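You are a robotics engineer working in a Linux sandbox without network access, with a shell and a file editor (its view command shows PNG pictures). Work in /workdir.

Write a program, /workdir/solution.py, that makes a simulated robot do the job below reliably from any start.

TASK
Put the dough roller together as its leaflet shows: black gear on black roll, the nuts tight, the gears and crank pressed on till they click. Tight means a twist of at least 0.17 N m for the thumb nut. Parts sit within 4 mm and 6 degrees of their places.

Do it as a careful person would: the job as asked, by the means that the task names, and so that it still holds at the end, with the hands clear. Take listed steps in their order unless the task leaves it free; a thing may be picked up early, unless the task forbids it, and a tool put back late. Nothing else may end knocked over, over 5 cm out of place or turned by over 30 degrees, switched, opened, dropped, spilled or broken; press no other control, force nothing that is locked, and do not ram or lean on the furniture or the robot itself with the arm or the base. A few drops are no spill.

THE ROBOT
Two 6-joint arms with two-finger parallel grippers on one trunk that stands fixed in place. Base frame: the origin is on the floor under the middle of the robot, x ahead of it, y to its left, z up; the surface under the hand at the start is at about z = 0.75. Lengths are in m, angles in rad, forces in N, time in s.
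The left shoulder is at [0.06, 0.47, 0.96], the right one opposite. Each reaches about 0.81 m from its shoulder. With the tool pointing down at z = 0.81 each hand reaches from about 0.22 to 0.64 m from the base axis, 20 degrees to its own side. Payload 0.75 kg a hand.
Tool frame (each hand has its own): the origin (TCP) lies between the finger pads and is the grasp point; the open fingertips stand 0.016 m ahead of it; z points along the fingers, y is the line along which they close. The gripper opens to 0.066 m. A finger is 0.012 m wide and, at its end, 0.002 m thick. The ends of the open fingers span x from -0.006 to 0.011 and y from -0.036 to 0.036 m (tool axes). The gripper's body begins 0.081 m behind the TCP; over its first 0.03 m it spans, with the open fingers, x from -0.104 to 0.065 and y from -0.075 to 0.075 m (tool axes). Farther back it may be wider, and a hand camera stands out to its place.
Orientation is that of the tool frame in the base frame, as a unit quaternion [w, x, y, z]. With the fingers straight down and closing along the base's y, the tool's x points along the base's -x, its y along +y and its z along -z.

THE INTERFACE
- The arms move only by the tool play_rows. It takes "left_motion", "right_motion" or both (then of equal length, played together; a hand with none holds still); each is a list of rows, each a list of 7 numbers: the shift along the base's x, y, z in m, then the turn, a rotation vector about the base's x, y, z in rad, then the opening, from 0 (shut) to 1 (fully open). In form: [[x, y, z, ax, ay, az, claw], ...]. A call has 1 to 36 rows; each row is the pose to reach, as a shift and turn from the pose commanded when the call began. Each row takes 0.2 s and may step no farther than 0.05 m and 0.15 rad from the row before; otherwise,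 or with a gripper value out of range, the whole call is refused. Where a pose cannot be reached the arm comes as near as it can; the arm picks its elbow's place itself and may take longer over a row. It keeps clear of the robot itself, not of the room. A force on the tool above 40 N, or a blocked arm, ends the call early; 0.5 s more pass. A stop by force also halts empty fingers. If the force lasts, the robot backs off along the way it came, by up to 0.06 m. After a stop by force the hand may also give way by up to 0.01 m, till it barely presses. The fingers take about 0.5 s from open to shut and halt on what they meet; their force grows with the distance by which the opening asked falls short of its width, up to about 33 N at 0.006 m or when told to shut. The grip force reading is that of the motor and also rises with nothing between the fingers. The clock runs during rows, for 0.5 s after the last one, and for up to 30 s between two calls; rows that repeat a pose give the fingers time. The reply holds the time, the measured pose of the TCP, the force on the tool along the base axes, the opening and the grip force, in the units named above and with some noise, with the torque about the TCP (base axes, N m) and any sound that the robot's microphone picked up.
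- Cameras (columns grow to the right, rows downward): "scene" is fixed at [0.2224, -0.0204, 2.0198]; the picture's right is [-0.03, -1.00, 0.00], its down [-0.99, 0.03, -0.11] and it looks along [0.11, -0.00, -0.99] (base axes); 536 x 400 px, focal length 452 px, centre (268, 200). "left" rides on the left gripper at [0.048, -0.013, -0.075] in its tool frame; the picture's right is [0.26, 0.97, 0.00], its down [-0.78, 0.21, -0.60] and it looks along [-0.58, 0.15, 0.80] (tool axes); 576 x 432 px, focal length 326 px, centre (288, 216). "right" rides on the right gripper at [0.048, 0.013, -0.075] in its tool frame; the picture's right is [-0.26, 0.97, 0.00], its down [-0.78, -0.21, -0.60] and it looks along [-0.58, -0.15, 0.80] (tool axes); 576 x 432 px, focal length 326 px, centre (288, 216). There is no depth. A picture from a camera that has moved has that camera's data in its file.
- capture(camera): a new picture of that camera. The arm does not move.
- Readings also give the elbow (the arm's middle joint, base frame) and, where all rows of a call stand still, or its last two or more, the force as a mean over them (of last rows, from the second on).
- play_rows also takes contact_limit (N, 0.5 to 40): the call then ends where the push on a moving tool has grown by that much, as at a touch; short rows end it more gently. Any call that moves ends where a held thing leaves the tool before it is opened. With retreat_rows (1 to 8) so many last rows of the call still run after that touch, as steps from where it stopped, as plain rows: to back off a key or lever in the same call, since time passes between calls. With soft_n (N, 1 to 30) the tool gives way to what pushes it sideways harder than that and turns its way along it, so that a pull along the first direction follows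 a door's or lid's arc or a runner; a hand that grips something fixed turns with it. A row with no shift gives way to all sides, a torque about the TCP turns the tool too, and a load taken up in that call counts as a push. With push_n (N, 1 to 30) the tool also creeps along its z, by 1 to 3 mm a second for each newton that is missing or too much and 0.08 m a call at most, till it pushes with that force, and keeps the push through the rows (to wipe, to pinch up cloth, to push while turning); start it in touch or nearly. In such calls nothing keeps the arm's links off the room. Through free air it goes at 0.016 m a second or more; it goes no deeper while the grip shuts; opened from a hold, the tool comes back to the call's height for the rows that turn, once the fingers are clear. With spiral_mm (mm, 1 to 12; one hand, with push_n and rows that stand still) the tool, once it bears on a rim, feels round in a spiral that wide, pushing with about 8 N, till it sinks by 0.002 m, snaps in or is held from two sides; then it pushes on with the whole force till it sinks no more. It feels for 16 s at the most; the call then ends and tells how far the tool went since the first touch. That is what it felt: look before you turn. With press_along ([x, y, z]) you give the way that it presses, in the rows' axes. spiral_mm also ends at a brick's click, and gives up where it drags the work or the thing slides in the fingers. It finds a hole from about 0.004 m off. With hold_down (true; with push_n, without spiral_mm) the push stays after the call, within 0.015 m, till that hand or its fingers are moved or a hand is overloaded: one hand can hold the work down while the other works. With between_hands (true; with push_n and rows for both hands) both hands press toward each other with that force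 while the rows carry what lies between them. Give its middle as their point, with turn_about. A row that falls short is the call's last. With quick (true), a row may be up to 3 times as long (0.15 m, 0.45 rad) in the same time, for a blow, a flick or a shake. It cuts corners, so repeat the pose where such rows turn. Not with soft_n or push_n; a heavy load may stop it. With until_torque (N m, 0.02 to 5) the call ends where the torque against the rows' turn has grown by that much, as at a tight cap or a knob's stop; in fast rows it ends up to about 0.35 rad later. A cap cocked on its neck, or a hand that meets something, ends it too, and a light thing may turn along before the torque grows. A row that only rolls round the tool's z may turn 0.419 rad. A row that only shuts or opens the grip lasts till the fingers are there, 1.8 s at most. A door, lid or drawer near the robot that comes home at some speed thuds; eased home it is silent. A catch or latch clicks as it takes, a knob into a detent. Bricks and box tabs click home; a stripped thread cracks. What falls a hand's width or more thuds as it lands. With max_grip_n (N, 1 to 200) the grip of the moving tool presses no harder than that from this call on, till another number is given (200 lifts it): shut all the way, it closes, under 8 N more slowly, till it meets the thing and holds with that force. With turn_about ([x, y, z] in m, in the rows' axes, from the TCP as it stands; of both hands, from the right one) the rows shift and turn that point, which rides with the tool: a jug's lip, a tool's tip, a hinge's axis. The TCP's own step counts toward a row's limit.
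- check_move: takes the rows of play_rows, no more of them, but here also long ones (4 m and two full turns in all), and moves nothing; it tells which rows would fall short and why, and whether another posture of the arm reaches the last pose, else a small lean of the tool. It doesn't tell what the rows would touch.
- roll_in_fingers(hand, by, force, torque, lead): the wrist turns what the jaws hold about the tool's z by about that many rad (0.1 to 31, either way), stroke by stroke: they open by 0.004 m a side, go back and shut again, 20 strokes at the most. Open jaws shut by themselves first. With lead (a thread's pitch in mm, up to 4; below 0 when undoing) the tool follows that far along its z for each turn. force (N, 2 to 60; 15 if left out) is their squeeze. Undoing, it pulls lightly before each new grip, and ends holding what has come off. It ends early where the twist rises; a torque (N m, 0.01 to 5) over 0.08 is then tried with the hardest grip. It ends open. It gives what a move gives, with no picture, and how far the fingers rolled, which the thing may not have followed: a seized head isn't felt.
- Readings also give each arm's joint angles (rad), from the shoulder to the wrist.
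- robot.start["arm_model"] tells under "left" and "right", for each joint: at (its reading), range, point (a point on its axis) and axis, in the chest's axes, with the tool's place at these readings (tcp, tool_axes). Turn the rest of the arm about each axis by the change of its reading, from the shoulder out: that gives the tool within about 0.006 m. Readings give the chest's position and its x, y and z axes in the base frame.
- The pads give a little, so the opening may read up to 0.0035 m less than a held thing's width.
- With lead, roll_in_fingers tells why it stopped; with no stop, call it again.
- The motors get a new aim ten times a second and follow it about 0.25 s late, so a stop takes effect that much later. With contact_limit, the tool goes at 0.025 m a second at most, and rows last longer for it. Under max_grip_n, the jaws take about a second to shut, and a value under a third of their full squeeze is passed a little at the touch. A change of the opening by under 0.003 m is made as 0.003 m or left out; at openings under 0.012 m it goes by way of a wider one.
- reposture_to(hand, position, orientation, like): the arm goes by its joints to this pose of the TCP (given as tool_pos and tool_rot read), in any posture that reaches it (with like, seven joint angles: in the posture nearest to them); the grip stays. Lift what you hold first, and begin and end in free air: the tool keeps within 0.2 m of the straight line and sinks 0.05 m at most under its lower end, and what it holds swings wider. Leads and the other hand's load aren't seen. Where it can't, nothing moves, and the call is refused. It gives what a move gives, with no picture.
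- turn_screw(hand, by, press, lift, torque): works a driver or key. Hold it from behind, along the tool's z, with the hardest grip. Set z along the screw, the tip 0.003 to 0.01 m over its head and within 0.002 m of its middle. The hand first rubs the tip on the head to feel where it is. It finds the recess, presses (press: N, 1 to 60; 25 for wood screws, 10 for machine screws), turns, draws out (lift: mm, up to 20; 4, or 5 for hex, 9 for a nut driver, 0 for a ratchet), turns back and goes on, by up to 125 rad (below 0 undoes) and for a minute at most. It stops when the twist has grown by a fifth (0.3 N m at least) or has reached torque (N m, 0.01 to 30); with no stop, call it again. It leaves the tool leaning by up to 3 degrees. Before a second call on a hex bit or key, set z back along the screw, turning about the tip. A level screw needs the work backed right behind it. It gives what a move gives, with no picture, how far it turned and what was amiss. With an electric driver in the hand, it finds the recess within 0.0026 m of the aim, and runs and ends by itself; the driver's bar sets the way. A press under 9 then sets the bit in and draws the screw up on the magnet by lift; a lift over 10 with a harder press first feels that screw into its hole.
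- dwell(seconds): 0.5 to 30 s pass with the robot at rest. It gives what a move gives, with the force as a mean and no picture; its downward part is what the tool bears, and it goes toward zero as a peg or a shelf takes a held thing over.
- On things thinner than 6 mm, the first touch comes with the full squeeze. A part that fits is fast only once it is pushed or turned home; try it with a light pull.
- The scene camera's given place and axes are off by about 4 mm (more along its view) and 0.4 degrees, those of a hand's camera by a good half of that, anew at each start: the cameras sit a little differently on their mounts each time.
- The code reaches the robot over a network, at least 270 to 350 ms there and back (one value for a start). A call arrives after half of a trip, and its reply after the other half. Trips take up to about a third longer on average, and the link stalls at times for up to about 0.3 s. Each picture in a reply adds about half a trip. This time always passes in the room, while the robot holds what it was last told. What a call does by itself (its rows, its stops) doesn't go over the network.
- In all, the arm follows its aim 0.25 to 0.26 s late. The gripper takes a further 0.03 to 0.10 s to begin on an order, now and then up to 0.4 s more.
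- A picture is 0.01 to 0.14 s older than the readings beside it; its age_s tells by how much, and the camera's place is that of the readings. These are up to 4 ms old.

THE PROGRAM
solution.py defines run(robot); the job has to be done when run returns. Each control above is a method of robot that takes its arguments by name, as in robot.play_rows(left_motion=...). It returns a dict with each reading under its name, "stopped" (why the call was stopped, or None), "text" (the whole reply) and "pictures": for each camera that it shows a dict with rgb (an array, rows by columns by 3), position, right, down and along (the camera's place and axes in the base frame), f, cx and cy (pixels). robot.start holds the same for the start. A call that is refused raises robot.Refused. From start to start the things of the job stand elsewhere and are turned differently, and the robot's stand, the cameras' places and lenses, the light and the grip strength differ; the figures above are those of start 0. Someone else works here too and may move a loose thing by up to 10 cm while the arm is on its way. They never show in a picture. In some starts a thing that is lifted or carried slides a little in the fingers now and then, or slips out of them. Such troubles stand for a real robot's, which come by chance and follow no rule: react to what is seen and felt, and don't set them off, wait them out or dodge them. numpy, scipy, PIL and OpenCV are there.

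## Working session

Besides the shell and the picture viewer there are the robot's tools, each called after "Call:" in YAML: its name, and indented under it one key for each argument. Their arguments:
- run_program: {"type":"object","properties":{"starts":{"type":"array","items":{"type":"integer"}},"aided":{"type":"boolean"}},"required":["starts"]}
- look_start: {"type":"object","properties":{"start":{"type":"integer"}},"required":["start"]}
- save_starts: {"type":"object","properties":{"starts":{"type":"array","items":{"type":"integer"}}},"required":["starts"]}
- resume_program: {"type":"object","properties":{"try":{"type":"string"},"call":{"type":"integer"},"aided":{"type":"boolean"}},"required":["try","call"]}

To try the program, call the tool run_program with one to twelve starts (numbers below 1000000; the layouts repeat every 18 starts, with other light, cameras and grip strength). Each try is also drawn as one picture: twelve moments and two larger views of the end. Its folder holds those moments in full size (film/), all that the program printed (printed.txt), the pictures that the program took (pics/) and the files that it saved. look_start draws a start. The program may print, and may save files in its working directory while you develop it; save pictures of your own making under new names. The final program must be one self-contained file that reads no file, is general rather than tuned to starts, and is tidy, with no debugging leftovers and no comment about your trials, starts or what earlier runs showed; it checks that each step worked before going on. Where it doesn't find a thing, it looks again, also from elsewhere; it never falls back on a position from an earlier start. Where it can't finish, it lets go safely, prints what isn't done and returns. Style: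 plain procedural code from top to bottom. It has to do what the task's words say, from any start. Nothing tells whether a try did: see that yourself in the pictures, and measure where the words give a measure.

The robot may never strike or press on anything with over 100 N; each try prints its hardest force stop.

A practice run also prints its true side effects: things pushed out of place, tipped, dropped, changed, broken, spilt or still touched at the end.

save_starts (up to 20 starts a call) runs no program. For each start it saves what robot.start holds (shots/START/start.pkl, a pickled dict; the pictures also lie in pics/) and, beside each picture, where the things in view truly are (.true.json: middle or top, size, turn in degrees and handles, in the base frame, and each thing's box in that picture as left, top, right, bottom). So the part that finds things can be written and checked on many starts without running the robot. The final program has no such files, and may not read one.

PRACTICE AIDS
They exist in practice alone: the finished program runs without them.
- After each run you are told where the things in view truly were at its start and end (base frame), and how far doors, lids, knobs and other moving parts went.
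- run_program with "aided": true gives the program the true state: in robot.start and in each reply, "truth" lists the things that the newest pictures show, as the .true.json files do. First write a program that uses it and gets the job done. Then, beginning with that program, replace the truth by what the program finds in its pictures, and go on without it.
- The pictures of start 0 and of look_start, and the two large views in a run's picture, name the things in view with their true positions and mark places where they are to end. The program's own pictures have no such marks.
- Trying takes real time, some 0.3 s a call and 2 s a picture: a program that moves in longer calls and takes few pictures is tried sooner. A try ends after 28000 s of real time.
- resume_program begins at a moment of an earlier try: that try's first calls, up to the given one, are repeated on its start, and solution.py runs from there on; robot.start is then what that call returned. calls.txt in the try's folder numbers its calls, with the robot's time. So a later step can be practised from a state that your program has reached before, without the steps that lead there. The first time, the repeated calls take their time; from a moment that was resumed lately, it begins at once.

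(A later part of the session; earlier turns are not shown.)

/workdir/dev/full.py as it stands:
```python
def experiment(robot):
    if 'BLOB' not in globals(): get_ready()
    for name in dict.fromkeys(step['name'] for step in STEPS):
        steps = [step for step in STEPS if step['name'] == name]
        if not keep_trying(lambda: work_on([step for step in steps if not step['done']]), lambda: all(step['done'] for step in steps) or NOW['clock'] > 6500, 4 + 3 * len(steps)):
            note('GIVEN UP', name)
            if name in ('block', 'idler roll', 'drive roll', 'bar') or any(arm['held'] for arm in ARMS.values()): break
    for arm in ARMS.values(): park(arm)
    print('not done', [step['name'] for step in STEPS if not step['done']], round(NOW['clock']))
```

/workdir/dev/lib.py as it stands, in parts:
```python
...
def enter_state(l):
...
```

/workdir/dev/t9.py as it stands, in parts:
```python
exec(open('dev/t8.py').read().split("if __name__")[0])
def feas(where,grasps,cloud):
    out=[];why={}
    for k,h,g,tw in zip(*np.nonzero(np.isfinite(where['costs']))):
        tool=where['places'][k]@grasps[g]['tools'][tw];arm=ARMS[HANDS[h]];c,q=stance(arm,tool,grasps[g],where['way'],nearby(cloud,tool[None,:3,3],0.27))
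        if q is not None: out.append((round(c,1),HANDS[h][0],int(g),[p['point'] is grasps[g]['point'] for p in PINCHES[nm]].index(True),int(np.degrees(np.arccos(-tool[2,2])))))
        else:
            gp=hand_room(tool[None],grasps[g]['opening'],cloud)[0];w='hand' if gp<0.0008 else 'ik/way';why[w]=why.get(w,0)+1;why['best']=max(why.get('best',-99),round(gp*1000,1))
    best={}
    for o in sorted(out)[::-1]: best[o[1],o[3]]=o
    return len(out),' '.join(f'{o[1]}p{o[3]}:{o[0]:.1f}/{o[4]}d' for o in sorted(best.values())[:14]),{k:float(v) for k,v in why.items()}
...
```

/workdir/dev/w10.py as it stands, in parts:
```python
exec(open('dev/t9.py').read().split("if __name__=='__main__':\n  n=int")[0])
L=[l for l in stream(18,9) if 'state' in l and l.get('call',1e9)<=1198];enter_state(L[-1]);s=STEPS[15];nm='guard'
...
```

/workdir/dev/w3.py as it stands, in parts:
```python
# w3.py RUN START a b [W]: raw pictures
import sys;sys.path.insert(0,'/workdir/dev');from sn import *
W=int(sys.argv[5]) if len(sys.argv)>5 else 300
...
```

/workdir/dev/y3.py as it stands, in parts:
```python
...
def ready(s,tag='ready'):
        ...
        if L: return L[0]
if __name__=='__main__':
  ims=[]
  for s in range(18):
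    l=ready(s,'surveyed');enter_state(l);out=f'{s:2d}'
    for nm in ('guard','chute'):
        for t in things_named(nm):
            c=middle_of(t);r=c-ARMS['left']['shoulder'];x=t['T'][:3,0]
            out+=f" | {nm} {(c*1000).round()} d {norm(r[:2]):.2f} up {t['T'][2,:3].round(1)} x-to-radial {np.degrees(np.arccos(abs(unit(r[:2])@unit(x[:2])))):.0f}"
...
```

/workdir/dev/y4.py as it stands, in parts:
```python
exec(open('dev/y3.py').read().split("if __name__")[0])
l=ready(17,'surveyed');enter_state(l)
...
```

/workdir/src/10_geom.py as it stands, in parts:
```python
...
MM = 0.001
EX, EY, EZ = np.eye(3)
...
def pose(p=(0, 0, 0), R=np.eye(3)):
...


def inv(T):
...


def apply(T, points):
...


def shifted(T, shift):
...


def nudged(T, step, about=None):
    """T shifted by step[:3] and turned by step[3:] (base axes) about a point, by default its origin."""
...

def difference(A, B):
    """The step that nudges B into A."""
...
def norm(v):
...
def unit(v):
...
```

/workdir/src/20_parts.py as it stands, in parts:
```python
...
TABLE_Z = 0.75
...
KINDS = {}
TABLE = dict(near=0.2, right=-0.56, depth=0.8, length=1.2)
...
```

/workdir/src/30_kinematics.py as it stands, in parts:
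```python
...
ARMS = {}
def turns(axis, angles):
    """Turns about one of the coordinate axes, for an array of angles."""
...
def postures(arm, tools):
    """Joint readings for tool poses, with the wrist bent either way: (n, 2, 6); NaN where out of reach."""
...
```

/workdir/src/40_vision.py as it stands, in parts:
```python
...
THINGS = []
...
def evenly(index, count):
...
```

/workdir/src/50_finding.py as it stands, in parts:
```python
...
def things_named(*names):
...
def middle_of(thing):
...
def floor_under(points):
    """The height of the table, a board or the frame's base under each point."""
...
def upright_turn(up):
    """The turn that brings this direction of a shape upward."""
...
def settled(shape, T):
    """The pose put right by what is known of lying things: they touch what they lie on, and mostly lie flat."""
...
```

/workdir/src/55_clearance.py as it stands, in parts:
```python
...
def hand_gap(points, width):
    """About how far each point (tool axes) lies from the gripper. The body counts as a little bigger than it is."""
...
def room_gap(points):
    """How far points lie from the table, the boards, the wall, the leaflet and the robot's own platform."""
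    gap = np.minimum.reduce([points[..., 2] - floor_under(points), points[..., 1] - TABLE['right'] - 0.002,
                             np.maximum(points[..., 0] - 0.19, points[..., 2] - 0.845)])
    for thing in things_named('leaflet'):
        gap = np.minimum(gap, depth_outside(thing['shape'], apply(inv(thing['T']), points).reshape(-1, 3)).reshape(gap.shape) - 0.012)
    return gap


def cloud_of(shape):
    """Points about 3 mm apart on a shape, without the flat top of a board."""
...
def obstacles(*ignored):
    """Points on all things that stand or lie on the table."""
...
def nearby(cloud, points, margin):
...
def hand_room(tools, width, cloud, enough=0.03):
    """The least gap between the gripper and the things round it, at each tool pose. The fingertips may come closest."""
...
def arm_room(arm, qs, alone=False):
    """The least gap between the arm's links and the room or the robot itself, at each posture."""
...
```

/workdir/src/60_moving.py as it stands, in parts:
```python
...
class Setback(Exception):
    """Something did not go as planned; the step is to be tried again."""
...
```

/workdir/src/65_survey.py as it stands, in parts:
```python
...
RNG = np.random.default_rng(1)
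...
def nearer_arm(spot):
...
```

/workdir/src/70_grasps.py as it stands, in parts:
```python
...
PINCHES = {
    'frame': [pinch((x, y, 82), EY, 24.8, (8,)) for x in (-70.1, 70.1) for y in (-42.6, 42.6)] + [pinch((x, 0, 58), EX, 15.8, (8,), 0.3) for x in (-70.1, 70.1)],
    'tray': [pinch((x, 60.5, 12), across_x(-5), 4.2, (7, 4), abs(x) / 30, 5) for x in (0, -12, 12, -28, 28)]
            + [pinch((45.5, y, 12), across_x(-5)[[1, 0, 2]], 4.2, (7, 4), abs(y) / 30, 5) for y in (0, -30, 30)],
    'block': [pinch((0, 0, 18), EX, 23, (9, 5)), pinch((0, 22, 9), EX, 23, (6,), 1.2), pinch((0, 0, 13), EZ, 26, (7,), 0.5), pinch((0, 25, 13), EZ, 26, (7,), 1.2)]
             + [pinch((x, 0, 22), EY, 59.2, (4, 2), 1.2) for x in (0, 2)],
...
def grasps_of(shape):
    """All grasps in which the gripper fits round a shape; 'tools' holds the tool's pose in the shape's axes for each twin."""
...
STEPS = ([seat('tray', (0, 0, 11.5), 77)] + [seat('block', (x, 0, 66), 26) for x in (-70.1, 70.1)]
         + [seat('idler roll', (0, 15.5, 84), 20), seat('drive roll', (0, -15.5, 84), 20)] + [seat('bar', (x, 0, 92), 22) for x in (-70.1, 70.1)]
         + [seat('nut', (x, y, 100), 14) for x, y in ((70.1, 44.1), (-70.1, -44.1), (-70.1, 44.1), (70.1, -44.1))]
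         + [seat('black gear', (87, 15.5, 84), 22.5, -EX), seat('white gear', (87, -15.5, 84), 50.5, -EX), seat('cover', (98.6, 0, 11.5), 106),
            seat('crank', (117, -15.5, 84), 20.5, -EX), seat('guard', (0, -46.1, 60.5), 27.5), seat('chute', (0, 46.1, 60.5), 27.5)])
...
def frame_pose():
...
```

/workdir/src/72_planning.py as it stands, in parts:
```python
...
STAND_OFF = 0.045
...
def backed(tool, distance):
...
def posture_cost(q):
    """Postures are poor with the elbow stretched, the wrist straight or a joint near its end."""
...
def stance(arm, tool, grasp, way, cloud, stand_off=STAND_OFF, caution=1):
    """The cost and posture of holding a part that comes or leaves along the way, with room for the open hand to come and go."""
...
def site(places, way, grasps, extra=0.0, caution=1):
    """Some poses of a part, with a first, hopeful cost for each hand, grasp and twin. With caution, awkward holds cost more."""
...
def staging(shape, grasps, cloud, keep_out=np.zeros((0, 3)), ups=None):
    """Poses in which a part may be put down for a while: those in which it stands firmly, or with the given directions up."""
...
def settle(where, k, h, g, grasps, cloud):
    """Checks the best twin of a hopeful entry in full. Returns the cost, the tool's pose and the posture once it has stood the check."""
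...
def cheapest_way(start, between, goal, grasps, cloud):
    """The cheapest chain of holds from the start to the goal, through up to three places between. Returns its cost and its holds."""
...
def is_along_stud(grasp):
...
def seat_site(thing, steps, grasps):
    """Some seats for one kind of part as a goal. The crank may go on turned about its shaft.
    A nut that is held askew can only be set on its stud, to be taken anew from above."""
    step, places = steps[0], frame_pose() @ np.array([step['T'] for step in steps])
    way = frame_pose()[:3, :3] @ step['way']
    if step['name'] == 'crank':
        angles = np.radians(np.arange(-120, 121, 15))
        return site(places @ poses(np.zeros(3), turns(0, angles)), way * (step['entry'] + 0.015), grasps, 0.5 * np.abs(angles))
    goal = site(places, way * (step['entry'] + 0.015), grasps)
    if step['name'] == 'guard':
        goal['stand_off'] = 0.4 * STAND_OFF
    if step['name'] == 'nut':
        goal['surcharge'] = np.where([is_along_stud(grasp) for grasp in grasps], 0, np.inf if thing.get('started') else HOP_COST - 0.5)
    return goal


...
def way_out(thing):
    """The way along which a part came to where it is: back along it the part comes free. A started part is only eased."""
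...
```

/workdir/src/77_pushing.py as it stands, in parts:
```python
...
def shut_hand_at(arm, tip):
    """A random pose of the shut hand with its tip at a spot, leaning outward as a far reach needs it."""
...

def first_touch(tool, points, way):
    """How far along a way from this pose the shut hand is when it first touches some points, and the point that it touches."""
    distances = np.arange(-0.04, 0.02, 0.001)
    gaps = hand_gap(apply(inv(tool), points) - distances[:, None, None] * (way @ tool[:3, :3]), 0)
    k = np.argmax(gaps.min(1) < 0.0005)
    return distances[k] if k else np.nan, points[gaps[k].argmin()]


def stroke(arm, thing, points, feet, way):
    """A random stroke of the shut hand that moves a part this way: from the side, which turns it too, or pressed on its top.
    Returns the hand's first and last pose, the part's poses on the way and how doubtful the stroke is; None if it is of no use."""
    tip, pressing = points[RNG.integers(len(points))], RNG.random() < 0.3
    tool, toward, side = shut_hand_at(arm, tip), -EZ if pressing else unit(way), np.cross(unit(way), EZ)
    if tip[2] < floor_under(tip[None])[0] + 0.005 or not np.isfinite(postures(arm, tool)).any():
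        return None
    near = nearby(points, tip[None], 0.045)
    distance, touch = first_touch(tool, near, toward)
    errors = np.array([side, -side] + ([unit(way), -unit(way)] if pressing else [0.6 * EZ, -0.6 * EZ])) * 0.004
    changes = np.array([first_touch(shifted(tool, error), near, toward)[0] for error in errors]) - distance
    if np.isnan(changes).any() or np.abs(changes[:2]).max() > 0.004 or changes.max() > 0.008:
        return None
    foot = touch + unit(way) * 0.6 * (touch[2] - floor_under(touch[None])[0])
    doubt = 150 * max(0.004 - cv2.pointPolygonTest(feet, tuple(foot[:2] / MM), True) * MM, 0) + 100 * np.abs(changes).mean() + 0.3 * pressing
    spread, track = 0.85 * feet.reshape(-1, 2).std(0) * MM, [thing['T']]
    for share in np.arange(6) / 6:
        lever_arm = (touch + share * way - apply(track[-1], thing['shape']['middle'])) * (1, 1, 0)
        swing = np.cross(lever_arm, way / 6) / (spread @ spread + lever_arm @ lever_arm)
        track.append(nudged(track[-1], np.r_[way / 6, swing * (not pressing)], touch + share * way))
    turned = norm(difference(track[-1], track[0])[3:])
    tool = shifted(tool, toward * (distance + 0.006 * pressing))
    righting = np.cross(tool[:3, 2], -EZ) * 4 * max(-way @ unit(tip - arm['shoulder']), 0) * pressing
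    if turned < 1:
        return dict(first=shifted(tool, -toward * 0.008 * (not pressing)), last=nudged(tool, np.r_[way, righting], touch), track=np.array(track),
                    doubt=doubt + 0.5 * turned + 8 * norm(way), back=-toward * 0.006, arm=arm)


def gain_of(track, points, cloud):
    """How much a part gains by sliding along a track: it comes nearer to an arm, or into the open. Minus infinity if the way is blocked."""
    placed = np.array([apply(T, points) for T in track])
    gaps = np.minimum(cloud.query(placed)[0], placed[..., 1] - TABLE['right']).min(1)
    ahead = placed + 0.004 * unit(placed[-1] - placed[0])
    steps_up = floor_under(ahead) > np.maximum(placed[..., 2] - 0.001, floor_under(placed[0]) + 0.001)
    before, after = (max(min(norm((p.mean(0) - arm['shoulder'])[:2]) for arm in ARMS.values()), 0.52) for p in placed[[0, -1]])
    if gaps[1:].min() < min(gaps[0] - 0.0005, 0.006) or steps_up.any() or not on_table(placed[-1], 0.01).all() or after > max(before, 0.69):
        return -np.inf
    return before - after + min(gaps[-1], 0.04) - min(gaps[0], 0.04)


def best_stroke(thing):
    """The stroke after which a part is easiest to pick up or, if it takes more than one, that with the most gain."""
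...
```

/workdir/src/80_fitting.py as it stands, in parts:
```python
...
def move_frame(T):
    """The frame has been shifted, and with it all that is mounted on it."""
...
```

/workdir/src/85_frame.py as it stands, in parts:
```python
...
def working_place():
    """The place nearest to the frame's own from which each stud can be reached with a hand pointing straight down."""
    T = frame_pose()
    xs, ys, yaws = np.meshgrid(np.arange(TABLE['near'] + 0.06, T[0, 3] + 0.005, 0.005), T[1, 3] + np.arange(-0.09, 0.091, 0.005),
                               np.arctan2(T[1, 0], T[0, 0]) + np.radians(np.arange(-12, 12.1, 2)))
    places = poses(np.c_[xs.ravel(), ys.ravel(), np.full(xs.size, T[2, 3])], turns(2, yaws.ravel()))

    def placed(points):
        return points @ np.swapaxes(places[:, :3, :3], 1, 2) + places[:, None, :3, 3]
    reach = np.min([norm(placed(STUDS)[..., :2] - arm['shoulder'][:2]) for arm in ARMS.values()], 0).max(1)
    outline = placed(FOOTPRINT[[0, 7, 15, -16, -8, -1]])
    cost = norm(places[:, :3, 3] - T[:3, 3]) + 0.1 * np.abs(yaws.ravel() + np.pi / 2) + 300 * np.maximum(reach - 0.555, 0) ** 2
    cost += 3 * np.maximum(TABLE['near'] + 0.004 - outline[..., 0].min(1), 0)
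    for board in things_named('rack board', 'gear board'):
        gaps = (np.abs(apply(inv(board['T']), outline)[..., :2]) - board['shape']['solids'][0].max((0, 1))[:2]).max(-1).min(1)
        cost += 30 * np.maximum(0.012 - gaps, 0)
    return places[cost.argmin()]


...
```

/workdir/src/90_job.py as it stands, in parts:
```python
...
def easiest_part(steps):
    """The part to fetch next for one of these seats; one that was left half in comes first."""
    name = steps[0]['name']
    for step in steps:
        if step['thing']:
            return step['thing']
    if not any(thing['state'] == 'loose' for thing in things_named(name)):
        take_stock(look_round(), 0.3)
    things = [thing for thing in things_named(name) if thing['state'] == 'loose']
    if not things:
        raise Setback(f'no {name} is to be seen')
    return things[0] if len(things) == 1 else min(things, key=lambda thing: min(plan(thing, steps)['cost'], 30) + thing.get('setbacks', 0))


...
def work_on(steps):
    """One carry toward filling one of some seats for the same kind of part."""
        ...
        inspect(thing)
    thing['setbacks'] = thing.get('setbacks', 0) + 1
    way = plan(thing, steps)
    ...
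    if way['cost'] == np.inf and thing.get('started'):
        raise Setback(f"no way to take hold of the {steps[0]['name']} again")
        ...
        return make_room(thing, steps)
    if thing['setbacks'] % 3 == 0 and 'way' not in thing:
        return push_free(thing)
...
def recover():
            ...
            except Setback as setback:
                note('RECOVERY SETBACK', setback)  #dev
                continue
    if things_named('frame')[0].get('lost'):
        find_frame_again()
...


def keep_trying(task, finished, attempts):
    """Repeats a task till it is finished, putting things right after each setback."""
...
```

```bash
cd /workdir && python3 - <<'EOF'
import sys;sys.path.insert(0,'/workdir/dev');from ed import *
sub('90',"""    if thing['setbacks'] % 3 == 0 and 'way' not in thing:""","""    if thing['setbacks'] % 3 == 0 and 'way' not in thing and thing['shape']['round_about'] is None:""")
sub('90',"""                note('RECOVERY SETBACK', setback)  #dev
                continue
""","""                note('RECOVERY SETBACK', setback)  #dev
                continue
""")
EOF
cat > dev/sim.py <<'EOF'
# offline dry run of the top level with mocked motion: sim.py starts...
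exec(open('dev/y3.py').read().split("if __name__")[0])
NOW=dict(calls=0);OUT=[]
def keep(**k): pass
def state(): return None
def inspect(t): pass
def pin(h): return [p['point'] is h['grasp']['point'] for p in PINCHES[h['nm']]].index(True)
def lean(h): return f"{np.degrees(np.arccos(-h['tool'][2,2])):.0f}"
def pick(t,h):
    h['nm']=t['shape']['name'];OUT.append(f"{h['nm'][:5]}.{h['arm']['hand'][0]}{pin(h)}:{lean(h)}");h['arm']['held']=t;t['grasp']=h['grasp'];t.pop('way',None)
def set_down(arm,h):
    t=arm['held'];arm['held']=None;t['T']=h['T'];OUT[-1]+=f">{lean(h)}v"
def mount(arm,h,step):
    t=arm['held'];arm['held']=None;t['T']=h['T'];OUT[-1]+=f">{lean(h)}";step['thing']=t
    if step['name']=='nut' and not is_along_stud(h['grasp']): t['started']=True;t['T']=shifted(t['T'],0.0057*EZ);t['way']=-0.029*EZ;OUT[-1]+='s'
    else: step['done']=True;t['state']='fixed';t['started']=False
def push_free(t):
    t0=time.time();b=best_stroke(t);d=difference(b['track'][-1],t['T'])
    OUT.append(f"{'PRESS' if b['back'][2]>0 else 'PUSH'}({t['shape']['name']} {(d[:2]*1000).round()} {d[5]*57:.0f}deg dbt{b['doubt']:.1f} {time.time()-t0:.0f}s)");t['T']=settled(t['shape'],b['track'][-1])
def drag(holds,place): move_frame(place);OUT.append('FRAME')
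def refit_frame(): pass
def recover(): pass
def note(*a):
    if a[0]=='SETBACK': OUT.append(f'!!{a[1]}')
    if a[0]=='PLAN' and a[2]>7: OUT.append(f'${a[2]}')
def take_stock(*a): pass
def look_round(*a): return []
def dry(s,names=None):
    enter_state(ready(s,'surveyed'));OUT.clear();t0=time.time()
    for st in STEPS: st['thing']=None;st['done']=False
    for a in ARMS.values(): a['held']=None
    for t in THINGS: t.pop('setbacks',None)
    keep_trying(bring_frame_near, lambda: norm(working_place()[:3, 3] - frame_pose()[:3, 3]) < 0.009, 12)
    for name in dict.fromkeys(step['name'] for step in STEPS):
        steps=[st for st in STEPS if st['name']==name]
        if names is None or name in names:
            if not keep_trying(lambda: work_on([st for st in steps if not st['done']]), lambda: all(st['done'] for st in steps), 4+3*len(steps)): OUT.append('GIVEN UP')
        for st in steps:
            for t in [t for t in things_named(name) if t['state']=='loose'][:int(not st['done'])]: t['T']=frame_pose()@st['T'];t['state']='fixed';st['thing']=t;st['done']=True
    print(s,f'({time.time()-t0:.0f}s)',' '.join(OUT),flush=True)
if __name__=='__main__':
    names=[a for a in sys.argv[1:] if not a.isdigit()] or None
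    for s in [int(a) for a in sys.argv[1:] if a.isdigit()]: dry(s,names)
EOF
(export OMP_NUM_THREADS=1 OPENBLAS_NUM_THREADS=1; timeout 560 python3 dev/sim.py 0 2 6 7 9 guard chute > /tmp/a.txt 2>&1 & timeout 560 python3 dev/sim.py 12 13 14 17 1 block guard chute > /tmp/b.txt 2>&1; wait; cat /tmp/a.txt /tmp/b.txt)
```

```text
0 (84s) block.l0:0>0v nut.r0:0>0v tray.r0:5>5v FRAME $inf PRESS(guard [-20.  56.] 0deg dbt-0.1 75s) guard.l13:16>71 chute.l4:28>45
2 (11s) block.r0:0>0v nut.r0:0>0v FRAME $inf chute.l1:15>46v $11.2 guard.l8:20>20v guard.l9:5>70 chute.l1:61>0
/workdir/dev/sim.py:8: RuntimeWarning: invalid value encountered in arccos
  def lean(h): return f"{np.degrees(np.arccos(-h['tool'][2,2])):.0f}"
6 (112s) block.r0:nan>0v FRAME guard.l0:38>0 $inf PUSH(chute [ 5. 39.] -1deg dbt0.2 105s) chute.l9:56>56v chute.l3:8>60
7 (71s) FRAME $inf PRESS(guard [-50.  50.] 0deg dbt-0.2 68s) guard.l9:5>70 chute.l4:23>45
9 (242s) block.r0:0>0v FRAME $inf PRESS(guard [-52.  18.] 0deg dbt-0.2 40s) $inf PUSH(guard [-46.  18.] -35deg dbt0.4 90s) PRESS(guard [-33.  -6.] 0deg dbt0.2 105s) guard.l9:16>71 $8.5 chute.l4:31>37v chute.l3:8>60
12 (511s) block.l0:15>15v FRAME block.l0:0>0 block.r0:8>0 $inf PRESS(guard [-2. 23.] 0deg dbt0.4 73s) $inf PUSH(guard [ 7. 18.] -2deg dbt0.2 78s) $inf PUSH(guard [  2. -17.] 4deg dbt0.3 71s) $inf PUSH(guard [ 4. 23.] -3deg dbt0.4 69s) $inf PRESS(guard [-2. 21.] 0deg dbt0.5 69s) $inf PUSH(guard [ -4. -35.] -3deg dbt0.4 72s) $inf PUSH(guard [ -2. -11.] 10deg dbt0.6 70s) GIVEN UP chute.l1:32>30
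```

```bash
cd /workdir && cat > dev/y5.py <<'EOF'
exec(open('dev/y3.py').read().split("if __name__")[0])
def gmap(nm,rest,ds=(.55,.6,.63,.66,.68,.70,.72,.74)):
    sh=KINDS[nm];grasps=grasps_of(sh);arm=ARMS['left'];cloud=np.zeros((1,3));print(nm,rest,len(grasps))
    for d in ds:
        out=f'{d:.2f} '
        for yaw in range(0,360,15):
            R=turns(2,np.radians(yaw))@upright_turn(sh['rests'][rest]);c=(sh['corners']-sh['middle'])@R.T
            T=pose(arm['shoulder']*(1,1,0)+(d,0,TABLE_Z-c[:,2].min())-R@sh['middle'],R)
            w=site(T,-0.045*EZ,grasps);own=np.array([g['cost'] for g in grasps]);h=None
            while not h and (w['least'][0,0]+own).min()<np.inf:
                g=(w['least'][0,0]+own).argmin();h=settle(w,0,0,g,grasps,cloud)
            out+=(f"{[p['point'] is h['grasp']['point'] for p in PINCHES[nm]].index(True):2d}:{min(9,(w['least'][0,0]+own).min()):.0f} " if h else '  .  ')
        print(out,flush=True)
if __name__=='__main__':
    enter_state(ready(0,'surveyed'));THINGS.clear();TABLE['right']=-0.3
    print('     '+''.join(f'{y:4d} ' for y in range(0,360,15)))
    gmap('guard',0);gmap('chute',0);gmap('chute',1);gmap('block',0,(.66,.68,.70,.72,.74))
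EOF
python3 dev/y5.py
```

```text
        0   15   30   45   60   75   90  105  120  135  150  165  180  195  210  225  240  255  270  285  300  315  330  345 
guard 0 362
0.55  9:1  9:1  9:1  9:1  9:1  9:1  9:1  9:1  9:1  9:1  9:1  9:1  9:1  9:1  9:1  9:1  9:1  9:1  9:1  9:1  9:1  9:1  9:1  9:1 
0.60  9:2  9:2  9:2  9:2  9:2   .    .    .   9:2  9:2  9:2  9:2  9:2  9:2  9:2  9:1  9:1  9:1  9:1  9:1  9:1  9:1  9:2  9:2 
0.63  9:2  9:2  9:2 11:3   .    .    .    .    .  13:3  9:2  9:2  9:2  9:2  9:2  9:2  9:2  8:2  8:2  8:2  9:2  9:2  9:2  9:2 
0.66 11:2 11:3 15:3   .    .    .    .    .    .  14:4 14:3 13:3 13:2 13:2 13:2  8:3  8:3 12:5   .  10:4  8:3  8:3 11:2 11:2 
0.68 15:4 15:3 15:3   .    .    .    .    .    .    .  14:3 14:3 14:4 12:5 12:3 14:4 14:3   .    .    .  15:3 10:4 10:3 10:5 
0.70 15:4 15:3 15:4   .    .    .    .    .    .    .  14:4 14:3 14:4 14:5 14:5 14:4   .    .    .    .    .  15:4 15:5 15:5 
0.72 15:3 15:3   .    .    .    .    .    .    .    .    .  14:3 14:3 14:4 14:5 14:3   .    .    .    .    .  15:3 15:5 15:4 
0.74 15:3 15:4   .    .    .    .    .    .    .    .    .  14:4 14:3 14:4 14:4   .    .    .    .    .    .    .  15:4 15:4 
chute 0 318
0.55  1:0  1:0  1:0  1:0  1:0  1:0  1:0  1:0  4:0  4:0  4:0  4:0  4:0  4:0  4:0  4:0  1:0  1:0  1:0  1:0  1:0  1:0  1:0  1:0 
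0.60  1:0  1:0  1:0  1:0  1:0  1:0  1:0  1:0  4:0  4:0  4:0  4:0  4:0  4:0  4:0  4:0  4:0  1:0  1:0  1:0  1:0  1:0  1:0  1:0 
0.63  1:0  1:0  1:0  1:0  1:0  1:0  1:0  4:0  4:0  4:0  4:0  4:0  4:0  4:0  4:0  4:0  4:0  1:0  1:0  1:0  1:0  1:0  1:0  1:0 
0.66  9:1  1:0  1:0  1:0  1:0  1:0  1:0  1:0  4:0  4:0  4:0  4:0  9:1  9:1  4:0  4:0  4:0  1:0  1:0  0:0  1:0  1:0  1:0  0:1 
0.68  9:1   .   1:0  1:0  1:0  1:0  1:0  4:0  4:0  4:0  4:0   .   9:1  9:1  9:1  4:1  4:1  4:1  1:0  1:0  1:0  1:0  0:1  9:1 
0.70  9:1   .   1:1  1:0  1:0  1:0  2:1  4:0  4:0  4:0  4:1   .   9:2  9:1  9:1  3:1  4:1  9:1  0:1  0:1  1:0  0:1  9:1  9:1 
0.72   .    .    .   1:0  1:0  1:0  4:0  4:0  4:0  4:0   .    .    .   9:1  9:1  9:1  9:1  9:1  9:1  9:1  9:1  9:1  9:1  9:1 
0.74   .    .    .   1:1  1:0  1:0  5:1  4:0  4:0  4:1   .    .    .    .    .   9:2  9:2  9:2  9:2  9:2  9:2  9:2   .    .  
chute 1 318
0.55  1:0  1:0  1:0  1:0 10:1 10:1 10:1 10:1 10:1  4:0  4:0  4:0  4:0  4:0  1:0  1:0  1:0  1:0  1:0  4:0  1:0  1:0  1:0  1:0 
0.60  1:0  1:0 10:1 10:1 10:1 10:1   .  10:1 10:1 10:1 10:1  4:0  4:0  4:0  4:0  4:0  1:0  1:0  1:0  4:0  1:0  1:0  1:0  1:0 
0.63  1:0 10:1 10:1 10:1 10:1   .    .    .  10:1 10:1 10:1 10:1  4:0  4:0  4:0  4:0  4:0  1:0  2:1  4:0  1:0  1:0  1:0  1:0 
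0.66 10:1 10:1 10:1 10:1   .    .    .    .    .  10:1 10:1 10:1 10:1  4:0  4:0  4:0  4:0  1:0  1:0  4:0  1:0  1:0  1:0  1:0 
0.68 10:1 10:1 10:1 10:2   .    .    .    .    .  10:2 10:1 10:1 10:1 10:1  4:0  4:0  4:0  1:0  1:0  4:0  1:0  1:0  1:0 10:1 
0.70 10:2 10:1 10:1   .    .    .    .    .    .    .  10:1 10:1 10:2 10:1  4:1  4:0  4:0  4:0  1:0  1:0  1:0  1:0  1:0 10:1 
0.72 10:1 10:1   .    .    .    .    .    .    .    .    .  10:1 10:1 10:1 10:1  4:0  4:0  4:0  4:1  1:0  1:0  1:0 10:1 10:1 
0.74 10:2   .    .    .    .    .    .    .    .    .    .    .  10:2 10:2   .   5:1  4:0  1:1  1:1  4:1  1:0  1:1   .    .  
block 0 170
0.66   .    .    .   0:0  0:0  0:0  0:0  0:0  0:0  0:0   .    .    .    .    .   0:0  0:0  0:0  0:0  0:0  0:0  0:0   .    .  
0.68   .    .    .   0:1  0:0  0:0  0:0  0:0  0:0  0:1   .    .    .    .    .   0:1  0:0  0:0  0:0  0:0  0:0  0:1   .    .  
0.70   .    .    .    .   0:1  0:1  1:1  0:1  0:1   .    .    .    .    .    .    .   0:1  0:1  1:1  0:1  0:1   .    .    .  
0.72   .    .    .    .   1:2  0:1  0:1  0:1  1:2   .    .    .    .    .    .    .   1:2  0:1  0:1  0:1  1:2   .    .    .  
0.74   .    .    .    .    .   1:2  1:2  1:2   .    .    .    .    .    .    .    .    .   1:2  1:2  1:2   .    .    .    .  
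```

```bash
cd /workdir && python3 - <<'EOF'
import sys;sys.path.insert(0,'/workdir/dev');from ed import *
fn('77','first_touch','''
def first_touch(tool, points, way):
    """How far along a way from this pose the shut hand is when it first touches some points, and the point that it touches."""
    local, distances = apply(inv(tool), points), np.arange(-0.04, 0.02, 0.001)
    shifts = distances[:, None, None] * (way @ tool[:3, :3])
    close = np.flatnonzero(hand_gap(local - shifts[4::8], 0).min(0) < 0.005)
    gaps = hand_gap(local[close] - shifts, 0)
    k = np.argmax(gaps.min(1, initial=1) < 0.0005)
    return (distances[k], points[close[gaps[k].argmin()]]) if k else (np.nan, None)
''')
fn('77','stroke','''
def stroke(arm, thing, points, feet, way):
    """A random stroke of the shut hand that moves a part this way: from the side, which turns it too, or pressed on its top.
    Returns the hand's first and last pose, the part's poses on the way and how doubtful the stroke is; None if it is of no use."""
    tip, pressing = points[RNG.integers(len(points))], RNG.random() < 0.3
    tool, toward = shut_hand_at(arm, tip), -EZ if pressing else unit(way)
    if tip[2] < floor_under(tip[None])[0] + 0.005 or not np.isfinite(postures(arm, tool)).any():
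        return None
    near = nearby(points, tip[None], 0.04)
    distance, touch = first_touch(tool, near, toward)
    if touch is None:
        return None
    foot = touch + unit(way) * 0.6 * (touch[2] - floor_under(touch[None])[0])
    tipping = max(0.004 - cv2.pointPolygonTest(feet, tuple(foot[:2] / MM), True) * MM, 0)
    spread, track = 0.85 * feet.reshape(-1, 2).std(0) * MM, [thing['T']]
    for share in np.arange(6) / 6:
        lever_arm = (touch + share * way - apply(track[-1], thing['shape']['middle'])) * (1, 1, 0)
        swing = np.cross(lever_arm, way / 6) / (spread @ spread + lever_arm @ lever_arm)
        track.append(nudged(track[-1], np.r_[way / 6, swing * (not pressing)], touch + share * way))
    turned = norm(difference(track[-1], track[0])[3:])
    tool = shifted(tool, toward * distance)
    errors = 0.004 * np.array([np.cross(unit(way), EZ), unit(way) if pressing else 0.6 * EZ])
    righting = np.cross(tool[:3, 2], -EZ) * 4 * max(-way @ unit(tip - arm['shoulder']), 0) * pressing
    if turned < 1.1:
        return dict(first=shifted(tool, toward * (0.006 if pressing else -0.008)), track=np.array(track), back=-toward * 0.006, arm=arm,
                    last=nudged(tool, np.r_[way - 0.006 * pressing * EZ, righting], touch),
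                    doubt=150 * tipping + 0.3 * pressing + 0.5 * turned + 8 * norm(way),
                    misses=lambda: np.array([first_touch(shifted(tool, error), near, toward)[0] for error in np.vstack([errors, -errors])]))
''')
fn('77','best_stroke','''
def is_sound(option, cloud):
    """Whether the arm can make a stroke, and the fingers meet the part squarely even if they are a little off."""
    option['q'], end = (stance(option['arm'], option[end], SHUT, -0.035 * EZ, cloud, 0.003)[1] for end in ('first', 'last'))
    if option['q'] is None or end is None or np.abs(option['q'] - end).max() > 1.2:
        return False
    misses = option['misses']()
    return bool(np.all(np.abs(misses[::2]) < 0.0045) and np.all(misses < 0.008))


def best_stroke(thing):
    """The stroke after which a part is easiest to pick up or, if it takes more than one, that with the most gain."""
    shape, cloud, options = thing['shape'], obstacles(thing), []
    own, tree, grasps = cloud_of(shape), cKDTree(cloud), grasps_of(shape)
    points = apply(thing['T'], own)
    heights = points[:, 2] - floor_under(points)
    feet = cv2.convexHull((points[heights < heights.min() + 0.003, :2] / MM).astype(np.float32))
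    arms = [arm for arm in ARMS.values() if norm((points - arm['shoulder'])[:, :2]).min() < 0.75]
    for k in range(2500 * len(arms)):
        option = stroke(arms[k % len(arms)], thing, points, feet, turns(2, RNG.uniform(0, 2 * np.pi))[0] * RNG.uniform(0.02, 0.085))
        gain = gain_of(option['track'], evenly(own, 150), tree) if option else -np.inf
        if gain > -np.inf:
            options.append(dict(option, doubt=option['doubt'] - 20 * gain))
    options = sorted(options, key=lambda option: option['doubt'])[:500]
    if options:
        ends = site([option['track'][-1] for option in options], -0.045 * EZ, grasps, np.array([option['doubt'] for option in options]))
        goal = staging(shape, grasps, cloud)
        while holds := cheapest_way(ends, None, goal, grasps, cloud)[1]:
            if is_sound(options[holds[0]['place']], cloud):
                note('  strokes', len(options), holds[0]['grasp']['point'] * 1000)  #dev
                return options[holds[0]['place']]
            ends['least'][holds[0]['place']] = np.inf
    for option in options:
        if is_sound(option, cloud):
            return option
    raise Setback(f"no way to take hold of the {shape['name']}")
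''')
sub('77',"after > max(before, 0.69)","after > max(before, 0.725)")
EOF
grep -n "def evenly" -A4 src/*.py; python3 --version
(export OMP_NUM_THREADS=1 OPENBLAS_NUM_THREADS=1; timeout 560 python3 dev/sim.py 0 6 7 9 14 guard chute > /tmp/a.txt 2>&1 & timeout 560 python3 dev/sim.py 12 13 17 1 block guard chute > /tmp/b.txt 2>&1; wait; cat /tmp/a.txt /tmp/b.txt)
```

```text
src/40_vision.py:139:def evenly(index, count):
src/40_vision.py-140-    return index[np.linspace(0, len(index) - 1, count).astype(int)] if len(index) else np.zeros(count, int)
src/40_vision.py-141-
src/40_vision.py-142-
src/40_vision.py-143-def colour_probes(shape, eye, edges, margin):
Python 3.13.15
0 (31s) block.l0:0>0v nut.r0:0>0v tray.r0:5>5v FRAME $inf PRESS(guard [-47.  45.] 0deg dbt-0.5 23s) guard.l13:16>71 chute.l4:28>45
/workdir/dev/sim.py:8: RuntimeWarning: invalid value encountered in arccos
  def lean(h): return f"{np.degrees(np.arccos(-h['tool'][2,2])):.0f}"
6 (16s) block.r0:nan>0v FRAME guard.l0:38>0 $inf PUSH(chute [ 2. 45.] 18deg dbt0.3 11s) chute.l9:51>51v chute.l4:8>60
7 (16s) FRAME $inf PRESS(guard [-50.  67.] 0deg dbt-0.2 13s) guard.l9:5>70 chute.l4:23>45
9 (57s) block.r0:0>0v FRAME $inf PRESS(guard [-35.  -9.] 0deg dbt0.1 9s) $inf PRESS(guard [-73.  30.] 0deg dbt-0.6 18s) $inf PUSH(guard [-28.  28.] 34deg dbt0.3 23s) guard.l9:16>71 $8.5 chute.l4:31>37v chute.l3:8>60
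14 (173s) block.r0:0>0v FRAME $inf PRESS(guard [-55.  38.] 0deg dbt0.0 19s) $inf PUSH(guard [ 5. 22.] 5deg dbt0.2 19s) $inf PRESS(guard [-26.   8.] 0deg dbt1.1 22s) $inf PRESS(guard [-35.   2.] 0deg dbt1.3 22s) $inf PUSH(guard [12. -3.] -12deg dbt1.0 20s) $inf PUSH(guard [-13.  -4.] 12deg dbt1.3 20s) $inf PUSH(guard [18. -6.] -16deg dbt0.6 20s) GIVEN UP chute.l1:16>45
12 (76s) block.l0:15>15v FRAME block.l0:0>0 block.r0:8>0 $inf PRESS(guard [ 1. 24.] 0deg dbt0.4 10s) $inf PUSH(guard [ 1. 28.] 0deg dbt0.2 10s) $inf PUSH(guard [13. 30.] -1deg dbt0.2 10s) $inf PUSH(guard [12. 18.] 6deg dbt0.3 9s) $inf PRESS(guard [-13.  31.] 0deg dbt0.3 9s) $inf PUSH(guard [-10. -11.] 11deg dbt0.2 10s) $inf PUSH(guard [ 6. 33.] 3deg dbt0.3 10s) GIVEN UP chute.l1:32>30
13 (97s) block.r0:0>0v tray.r0:4>5v FRAME block.r0:0>0 $inf PUSH(block [ 21. -47.] 34deg dbt0.9 11s) $inf !!no way to take hold of the block $inf !!no way to take hold of the block $inf !!no way to take hold of the block $inf PRESS(block [-12.  26.] 0deg dbt4.4 13s) PUSH(block [  8. -32.] 4deg dbt0.1 14s) $inf crank.r20:19>30v block.r0:50>45 guard.l0:48>30 chute.l0:31>37v chute.l1:8>60
17 (98s) guard.l13:16>16v block.r0:0>0v FRAME block.r0:0>0 block.r0:15>15 $inf PUSH(guard [  8. -20.] -8deg dbt0.5 12s) $inf PUSH(guard [-9. 20.] 10deg dbt0.0 11s) $inf PUSH(guard [  9. -16.] -8deg dbt0.4 12s) $inf PUSH(guard [-13.  16.] 12deg dbt0.1 11s) $inf PUSH(guard [ 20. -11.] -12deg dbt0.6 11s) $inf PUSH(guard [-16.  17.] 6deg dbt-0.1 11s) $inf PUSH(guard [13. 15.] -13deg dbt0.4 12s) GIVEN UP chute.r1:29>30
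1 (42s) nut.r0:0>0v FRAME block.r0:0>0 $inf PUSH(block [ 12. -22.] -2deg dbt0.4 10s) $inf PRESS(block [-19. -44.] 0deg dbt0.2 9s) $inf PUSH(block [ -1. -37.] 46deg dbt0.8 13s) block.r0:45>45 guard.l9:3>70 chute.l1:22>30
```

```bash
cd /workdir && cat dev/t9.py | head -30; cat > dev/y6.py <<'EOF'
exec(open('dev/sim.py').read().split("if __name__=='__main__':\n    names")[0])
src=open('dev/t9.py').read();exec(src[src.index('def feas'):src.index("if __name__=='__main__':\n  n=int")])
class Stop(Exception): pass
def push_free(t): raise Stop(t)
for s in (14,17):
    try: dry(s,['guard'])
    except Stop as e:
        t=e.args[0];nm='guard';grasps,cloud=grasps_of(t['shape']),obstacles(t);st=STEPS[15]
        print(s,OUT,'frame',frame_pose()[:3,3],np.degrees(np.arctan2(frame_pose()[1,0],frame_pose()[0,0])),'near',TABLE['near'])
        print('  start',*feas(site(t['T'],way_out(t),grasps),grasps,cloud));print('  goal',*feas(seat_site(t,[st],grasps),grasps,cloud))
EOF
python3 dev/y6.py
```

```text
exec(open('dev/t8.py').read().split("if __name__")[0])
def feas(where,grasps,cloud):
    out=[];why={}
    for k,h,g,tw in zip(*np.nonzero(np.isfinite(where['costs']))):
        tool=where['places'][k]@grasps[g]['tools'][tw];arm=ARMS[HANDS[h]];c,q=stance(arm,tool,grasps[g],where['way'],nearby(cloud,tool[None,:3,3],0.27))
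        if q is not None: out.append((round(c,1),HANDS[h][0],int(g),[p['point'] is grasps[g]['point'] for p in PINCHES[nm]].index(True),int(np.degrees(np.arccos(-tool[2,2])))))
        else:
            gp=hand_room(tool[None],grasps[g]['opening'],cloud)[0];w='hand' if gp<0.0008 else 'ik/way';why[w]=why.get(w,0)+1;why['best']=max(why.get('best',-99),round(gp*1000,1))
    best={}
    for o in sorted(out)[::-1]: best[o[1],o[3]]=o
    return len(out),' '.join(f'{o[1]}p{o[3]}:{o[0]:.1f}/{o[4]}d' for o in sorted(best.values())[:14]),{k:float(v) for k,v in why.items()}
if __name__=='__main__':
  n=int(sys.argv[1]);world(n);P=working_place();things_named('frame')[0]['T']=P
  tree=cKDTree(corridor_to(P)[:,:2])
  for t in THINGS:
    if t['state']=='loose' and tree.query(apply(t['T'],t['shape']['corners'])[:,:2])[0].min()<0.015: aside(t)
  for i,s in enumerate(STEPS):
    nm=s['name'];t=[t for t in things_named(nm) if t['state']=='loose'][0]
    if str(i) in sys.argv[2].split(','):
        grasps,cloud=grasps_of(t['shape']),obstacles(t);c=apply(t['T'],t['shape']['corners'])
        print(i,nm,'at',middle_of(t)*1000,'d',[round(float(norm((middle_of(t)-a['shoulder'])[:2])),3) for a in ARMS.values()],'up',t['T'][2,:3],'x',t['T'][:3,0],'low',round((c[:,2]-floor_under(c)).min()*1000,1));print('  start',*feas(site(t['T'],way_out(t),grasps),grasps,cloud));print('  goal',*feas(seat_site([s],grasps),grasps,cloud))
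    t['T']=frame_pose()@s['T'];t['state']='fixed'
14 ['block.r0:0>0v', 'FRAME', '$inf'] frame [ 0.38 -0.12  0.75] -89.9233962655477 near 0.24600000000000005
  start 0  {'hand': 71.0, 'best': -0.1}
  goal 51 rp0:0.0/15d rp1:0.0/15d rp2:0.0/15d lp0:0.1/30d lp1:0.1/30d lp2:0.2/45d {'hand': 174.0, 'best': 7.8, 'ik/way': 46.0}
17 ['guard.l13:16>16v', 'block.r0:0>0v', 'FRAME', '$inf'] frame [ 0.39 -0.03  0.75] -85.97528287525662 near 0.2950000000000001
  start 17 lp13:0.3/15d lp8:0.7/19d lp12:0.7/19d lp9:0.9/15d lp10:1.0/19d {'hand': 4.0, 'best': 0.7}
  goal 50 lp0:0.0/15d lp1:0.0/15d lp2:0.0/15d rp0:0.0/15d rp1:-0.0/0d rp2:0.0/15d {'hand': 185.0, 'best': 12.0, 'ik/way': 70.0}
```

```bash
cd /workdir && cat > dev/y7.py <<'EOF'
exec(open('dev/y3.py').read().split("if __name__")[0])
for s in range(18):
    enter_state(ready(s,'surveyed'))
    for a in ARMS.values(): a['held']=None
    P=working_place();move_frame(P);THINGS[:]=[t for t in THINGS if t['state']!='loose']
    for st in STEPS[:15]: THINGS.append(dict(shape=KINDS[st['name']],T=frame_pose()@st['T'],state='fixed'))
    sh=KINDS['guard'];T=frame_pose()@STEPS[15]['T'];cloud=obstacles();out={}
    for g in grasps_of(sh):
        if g['width']<0.05: continue
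        tool=T@g['tools'][0];k=[p['point'] is g['point'] for p in PINCHES['guard']].index(True)
        for h,arm in ARMS.items():
            tools=np.array([tool,backed(tool,0.008),backed(tool,0.018),shifted(tool,0.0425*EZ)])
            qs=postures(arm,tools)
            for j in np.flatnonzero(np.isfinite(posture_cost(qs[0]))):
                if not np.isfinite(qs[:,j]).all(): continue
                gaps=np.r_[hand_room(tools[:3],g['opening'],cloud,0.02),arm_room(arm,qs[:,j],True)[:3]]*1000
                key=round(g['width']*1000)
                if key not in out or min(gaps[[0,1,3,4]])>min(out[key][0][[0,1,3,4]]): out[key]=(gaps,h[0],k,tool[:3,2].round(1))
    print(s,(P[:2,3]*1000).round(),round(np.degrees(np.arctan2(P[1,0],P[0,0]))),*[f'| {k} {v[0].round()} {v[1]}{v[2]} {v[3]}' for k,v in out.items()])
EOF
python3 dev/y7.py; grep -n "def arm_balls" -A22 src/30*.py
```

```text
0 [401.   1.] -91 | 58 [-8. -8. -6. -7. -6. -4.] l10 [ 0.9 -0.3 -0.2] | 61 [14. 16. 10. 21. 23. 27.] l11 [ 0.9 -0.  -0.3]
1 [411.  -3.] -89 | 58 [ 4. -3. -6. -6. -5. -3.] l12 [ 1.   0.  -0.2] | 61 [15. 17. 15. 19. 21. 25.] l13 [ 0.9 -0.3 -0.3]
2 [399.   3.] -90 | 58 [-8. -9. -7. -8. -6. -4.] l12 [ 1.  -0.  -0.2] | 61 [14. 16.  7. 21. 24. 28.] l13 [ 0.9 -0.  -0.3]
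3 [400.   4.] -90 | 58 [-8. -8. -7. -8. -6. -4.] l12 [ 0.9 -0.3 -0.2] | 61 [14. 16.  9. 23. 25. 29.] l13 [ 0.9 -0.  -0.3]
4 [402.   0.] -91 | 58 [-7. -8. -6. -7. -6. -4.] l10 [ 0.9 -0.3 -0.2] | 61 [14. 17. 11. 21. 24. 27.] l11 [ 0.9 -0.  -0.3]
5 [401.  -2.] -90 | 58 [-8. -8. -7. -8. -7. -5.] r12 [ 0.9  0.3 -0.2] | 61 [14. 16. 10. 22. 25. 28.] l13 [ 0.9  0.  -0.3]
6 [401.   1.] -91 | 58 [-8. -8. -6. -8. -6. -4.] l8 [ 0.9 -0.3 -0.2] | 61 [14. 16.  9. 23. 26. 29.] l13 [ 0.9 -0.  -0.3]
7 [402.   4.] -91 | 58 [-8. -8. -8. -8. -7. -5.] r12 [ 0.9  0.2 -0.2] | 61 [14. 16. 10. 21. 24. 27.] l13 [ 0.9 -0.  -0.3]
8 [402.  -1.] -90 | 58 [-7. -8. -6. -8. -6. -4.] l10 [ 0.9 -0.3 -0.2] | 61 [14. 16. 11. 21. 24. 27.] l11 [ 0.9 -0.  -0.3]
9 [402.   1.] -90 | 58 [-7. -8. -6. -8. -7. -5.] l12 [ 0.9 -0.3 -0.2] | 61 [14. 16. 11. 22. 25. 28.] l13 [ 0.9  0.  -0.3]
10 [405.  -2.] -89 | 58 [-0. -8. -7. -7. -6. -4.] l12 [ 1.   0.  -0.2] | 61 [14. 14.  9. 19. 22. 25.] l13 [ 0.9  0.3 -0.3]
11 [399.   5.] -91 | 58 [-8. -8. -6. -6. -5. -3.] l12 [ 1.  -0.  -0.2] | 61 [14. 16.  7. 21. 24. 27.] l13 [ 0.9 -0.  -0.3]
12 [411.  -0.] -89 | 58 [ 4. -4. -7. -7. -5. -3.] r12 [ 1.   0.  -0.2] | 61 [15. 17. 15. 19. 22. 25.] l13 [ 0.9 -0.2 -0.3]
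13 [410.   1.] -90 | 58 [ 3. -4. -6. -6. -5. -3.] l12 [ 1.   0.  -0.2] | 61 [15. 16. 15. 20. 22. 26.] l13 [ 0.9 -0.3 -0.3]
14 [ 381. -120.] -90 | 58 [-10.  -9. -10.  -8.  -6.  -4.] r12 [ 1.   0.  -0.2] | 61 [ 8.  0. -9. 20. 23. 27.] r13 [ 0.9  0.  -0.3]
15 [ 372. -111.] -91 | 58 [-10. -10. -20.  -7.  -6.  -4.] r12 [ 1.  -0.  -0.2] | 61 [ -1.  -9. -18.  22.  25.  28.] l11 [ 0.9 -0.  -0.3]
16 [403.   0.] -91 | 58 [-7. -8. -7. -8. -6. -4.] r12 [ 0.9  0.2 -0.2] | 61 [14. 16. 11. 22. 25. 28.] l13 [ 0.9 -0.  -0.3]
17 [385. -27.] -86 | 58 [ -9.  -8. -10.  -8.  -7.  -5.] r12 [ 0.9  0.3 -0.2] | 61 [ 8.  6. -3. 19. 22. 25.] r13 [ 0.9  0.3 -0.3]
```

```bash
cd /workdir && python3 - <<'EOF'
import sys;sys.path.insert(0,'/workdir/dev');from ed import *
sub('55',"points[..., 0] - 0.19,","points[..., 0] - 0.182,")
sub('72',"0.4 * STAND_OFF","0.2 * STAND_OFF")
sub('85',"""    cost += 3 * np.maximum(TABLE['near'] + 0.004 - outline[..., 0].min(1), 0)
""","""    cost += 3 * np.maximum(TABLE['near'] + 0.004 - outline[..., 0].min(1), 0) + 2 * np.maximum(0.39 - xs.ravel(), 0)
""")
sub('85','''from which each stud can be reached with a hand pointing straight down."""''','''from which each stud can be reached with a hand pointing straight down,
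    and which leaves room for a hand between the frame and the robot."""''')
EOF
cat > dev/y8.py <<'EOF'
exec(open('dev/sim.py').read().split("if __name__=='__main__':\n    names")[0])
class Stop(Exception): pass
def push_free(t): raise Stop(t)
s=int(sys.argv[1]);nm=sys.argv[2]
try: dry(s,[nm])
except Stop as e: thing=e.args[0]
shape,cloud=thing['shape'],obstacles(thing);own,tree,grasps=cloud_of(shape),cKDTree(cloud),grasps_of(shape)
points=apply(thing['T'],own);heights=points[:,2]-floor_under(points)
feet=cv2.convexHull((points[heights<heights.min()+0.003,:2]/MM).astype(np.float32));arm=nearer_arm(middle_of(thing))
print(middle_of(thing),thing['T'][:3,:3],norm((middle_of(thing)-arm['shoulder'])[:2]),heights.min(),feet.reshape(-1,2).std(0))
O=[o for o in (stroke(arm,thing,points,feet,turns(2,RNG.uniform(0,2*np.pi))[0]*RNG.uniform(0.02,0.085)) for _ in range(3000)) if o]
print(len(O));O.sort(key=lambda o:-abs(difference(o['track'][-1],thing['T'])[5]))
for o in O[:25]:
    d=difference(o['track'][-1],thing['T']);c=apply(o['track'][-1],shape['middle'])
    w=site(o['track'][-1],-0.045*EZ,grasps)
    print(((c-middle_of(thing))[:2]*1000).round(),round(d[5]*57),'gain',round(gain_of(o['track'],evenly(own,150),tree),3),'d',round(norm((c-arm['shoulder'])[:2]),3),'doubt',round(o['doubt'],1),'sound',is_sound(o,cloud),o['q'] is not None,(o['misses']()*1000).round(),round(float(cheapest_way(w,None,staging(shape,grasps,cloud),grasps,cloud)[0]),1))
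EOF
python3 dev/y8.py 12 guard
```

```text
[0.73 0.3  0.75] [[ 0.04 -0.42 -0.91]
 [ 1.    0.02  0.04]
 [-0.   -0.91  0.42]] 0.6901523022280487 2.678304245051777e-10 [29.55 49.81]
946
[47.  2.] -47 gain -inf d 0.735 doubt 1.1 sound False False [ 0.  2.  1. -1.] inf
[39. -5.] -46 gain -inf d 0.73 doubt 1.5 sound False False [-1.  1. nan -2.] inf
[-42.   9.] -45 gain -inf d 0.647 doubt 1.0 sound False False [ 4.  6.  2. -4.] inf
[40. 13.] -45 gain -0.016 d 0.726 doubt 1.0 sound False False [ 0.  2.  1. -1.] inf
[-23.  50.] 43 gain -inf d 0.657 doubt 1.6 sound False False [ 4.  8. -4. -6.] inf
[42. -5.] -43 gain -inf d 0.732 doubt 1.0 sound False False [ 1.  1.  1. -2.] inf
[-43.  -0.] -43 gain -inf d 0.649 doubt 1.0 sound False False [-1.  5. -1. -5.] inf
[-33.  44.] -43 gain -inf d 0.649 doubt 1.0 sound False False [ 4.  4. -5. -7.] inf
[-30. -47.] -43 gain -inf d 0.674 doubt 1.5 sound False False [-5. 10. 10. -6.] inf
[-20.  31.] -41 gain -inf d 0.663 doubt 1.4 sound False False [ 4. 10. -4. -9.] inf
[57. 29.] -41 gain -inf d 0.739 doubt 1.0 sound False False [-1.  2.  2. -1.] inf
[ -5. -52.] 41 gain -inf d 0.7 doubt 1.0 sound False False [ 2.  1. -2.  0.] inf
[-33. -24.] 41 gain -inf d 0.664 doubt 1.0 sound False False [-1.  6.  3. -6.] inf
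[ 37. -21.] -41 gain -inf d 0.731 doubt 1.0 sound False True [ 1.  1. 10. -1.] inf
[-35.  19.] -41 gain -inf d 0.652 doubt 1.8 sound False False [ 0.  5. -3. -6.] inf
[40. 29.] 40 gain -0.017 d 0.723 doubt 1.0 sound False False [ 1.  1.  0. -1.] inf
[-42.  -6.] -40 gain -inf d 0.651 doubt 0.9 sound False False [-2.  4. -1. -6.] inf
[-34.   6.] 39 gain -inf d 0.655 doubt 1.2 sound False True [ 0.  5. -1. -4.] inf
[-33. -15.] 39 gain -inf d 0.662 doubt 0.9 sound True True [ 1.  5.  3. -6.] inf
[23. 56.] -39 gain -inf d 0.701 doubt 1.0 sound False False [-6.  3.  6. -3.] inf
[-37.  -2.] -39 gain -inf d 0.655 doubt 0.9 sound False False [ 0.  5.  0. -5.] inf
[-44.  -6.] 39 gain -inf d 0.649 doubt 2.0 sound False False [-1.  8.  3. -7.] inf
[ 28. -57.] 39 gain -inf d 0.732 doubt 1.0 sound False True [ 4.  1. -5. -2.] inf
[43. 48.] -39 gain -0.012 d 0.722 doubt 1.0 sound False True [-3.  2.  5.  0.] inf
[-16.  52.] -38 gain -inf d 0.664 doubt 1.0 sound False False [ 0.  6. -1. -4.] inf
```

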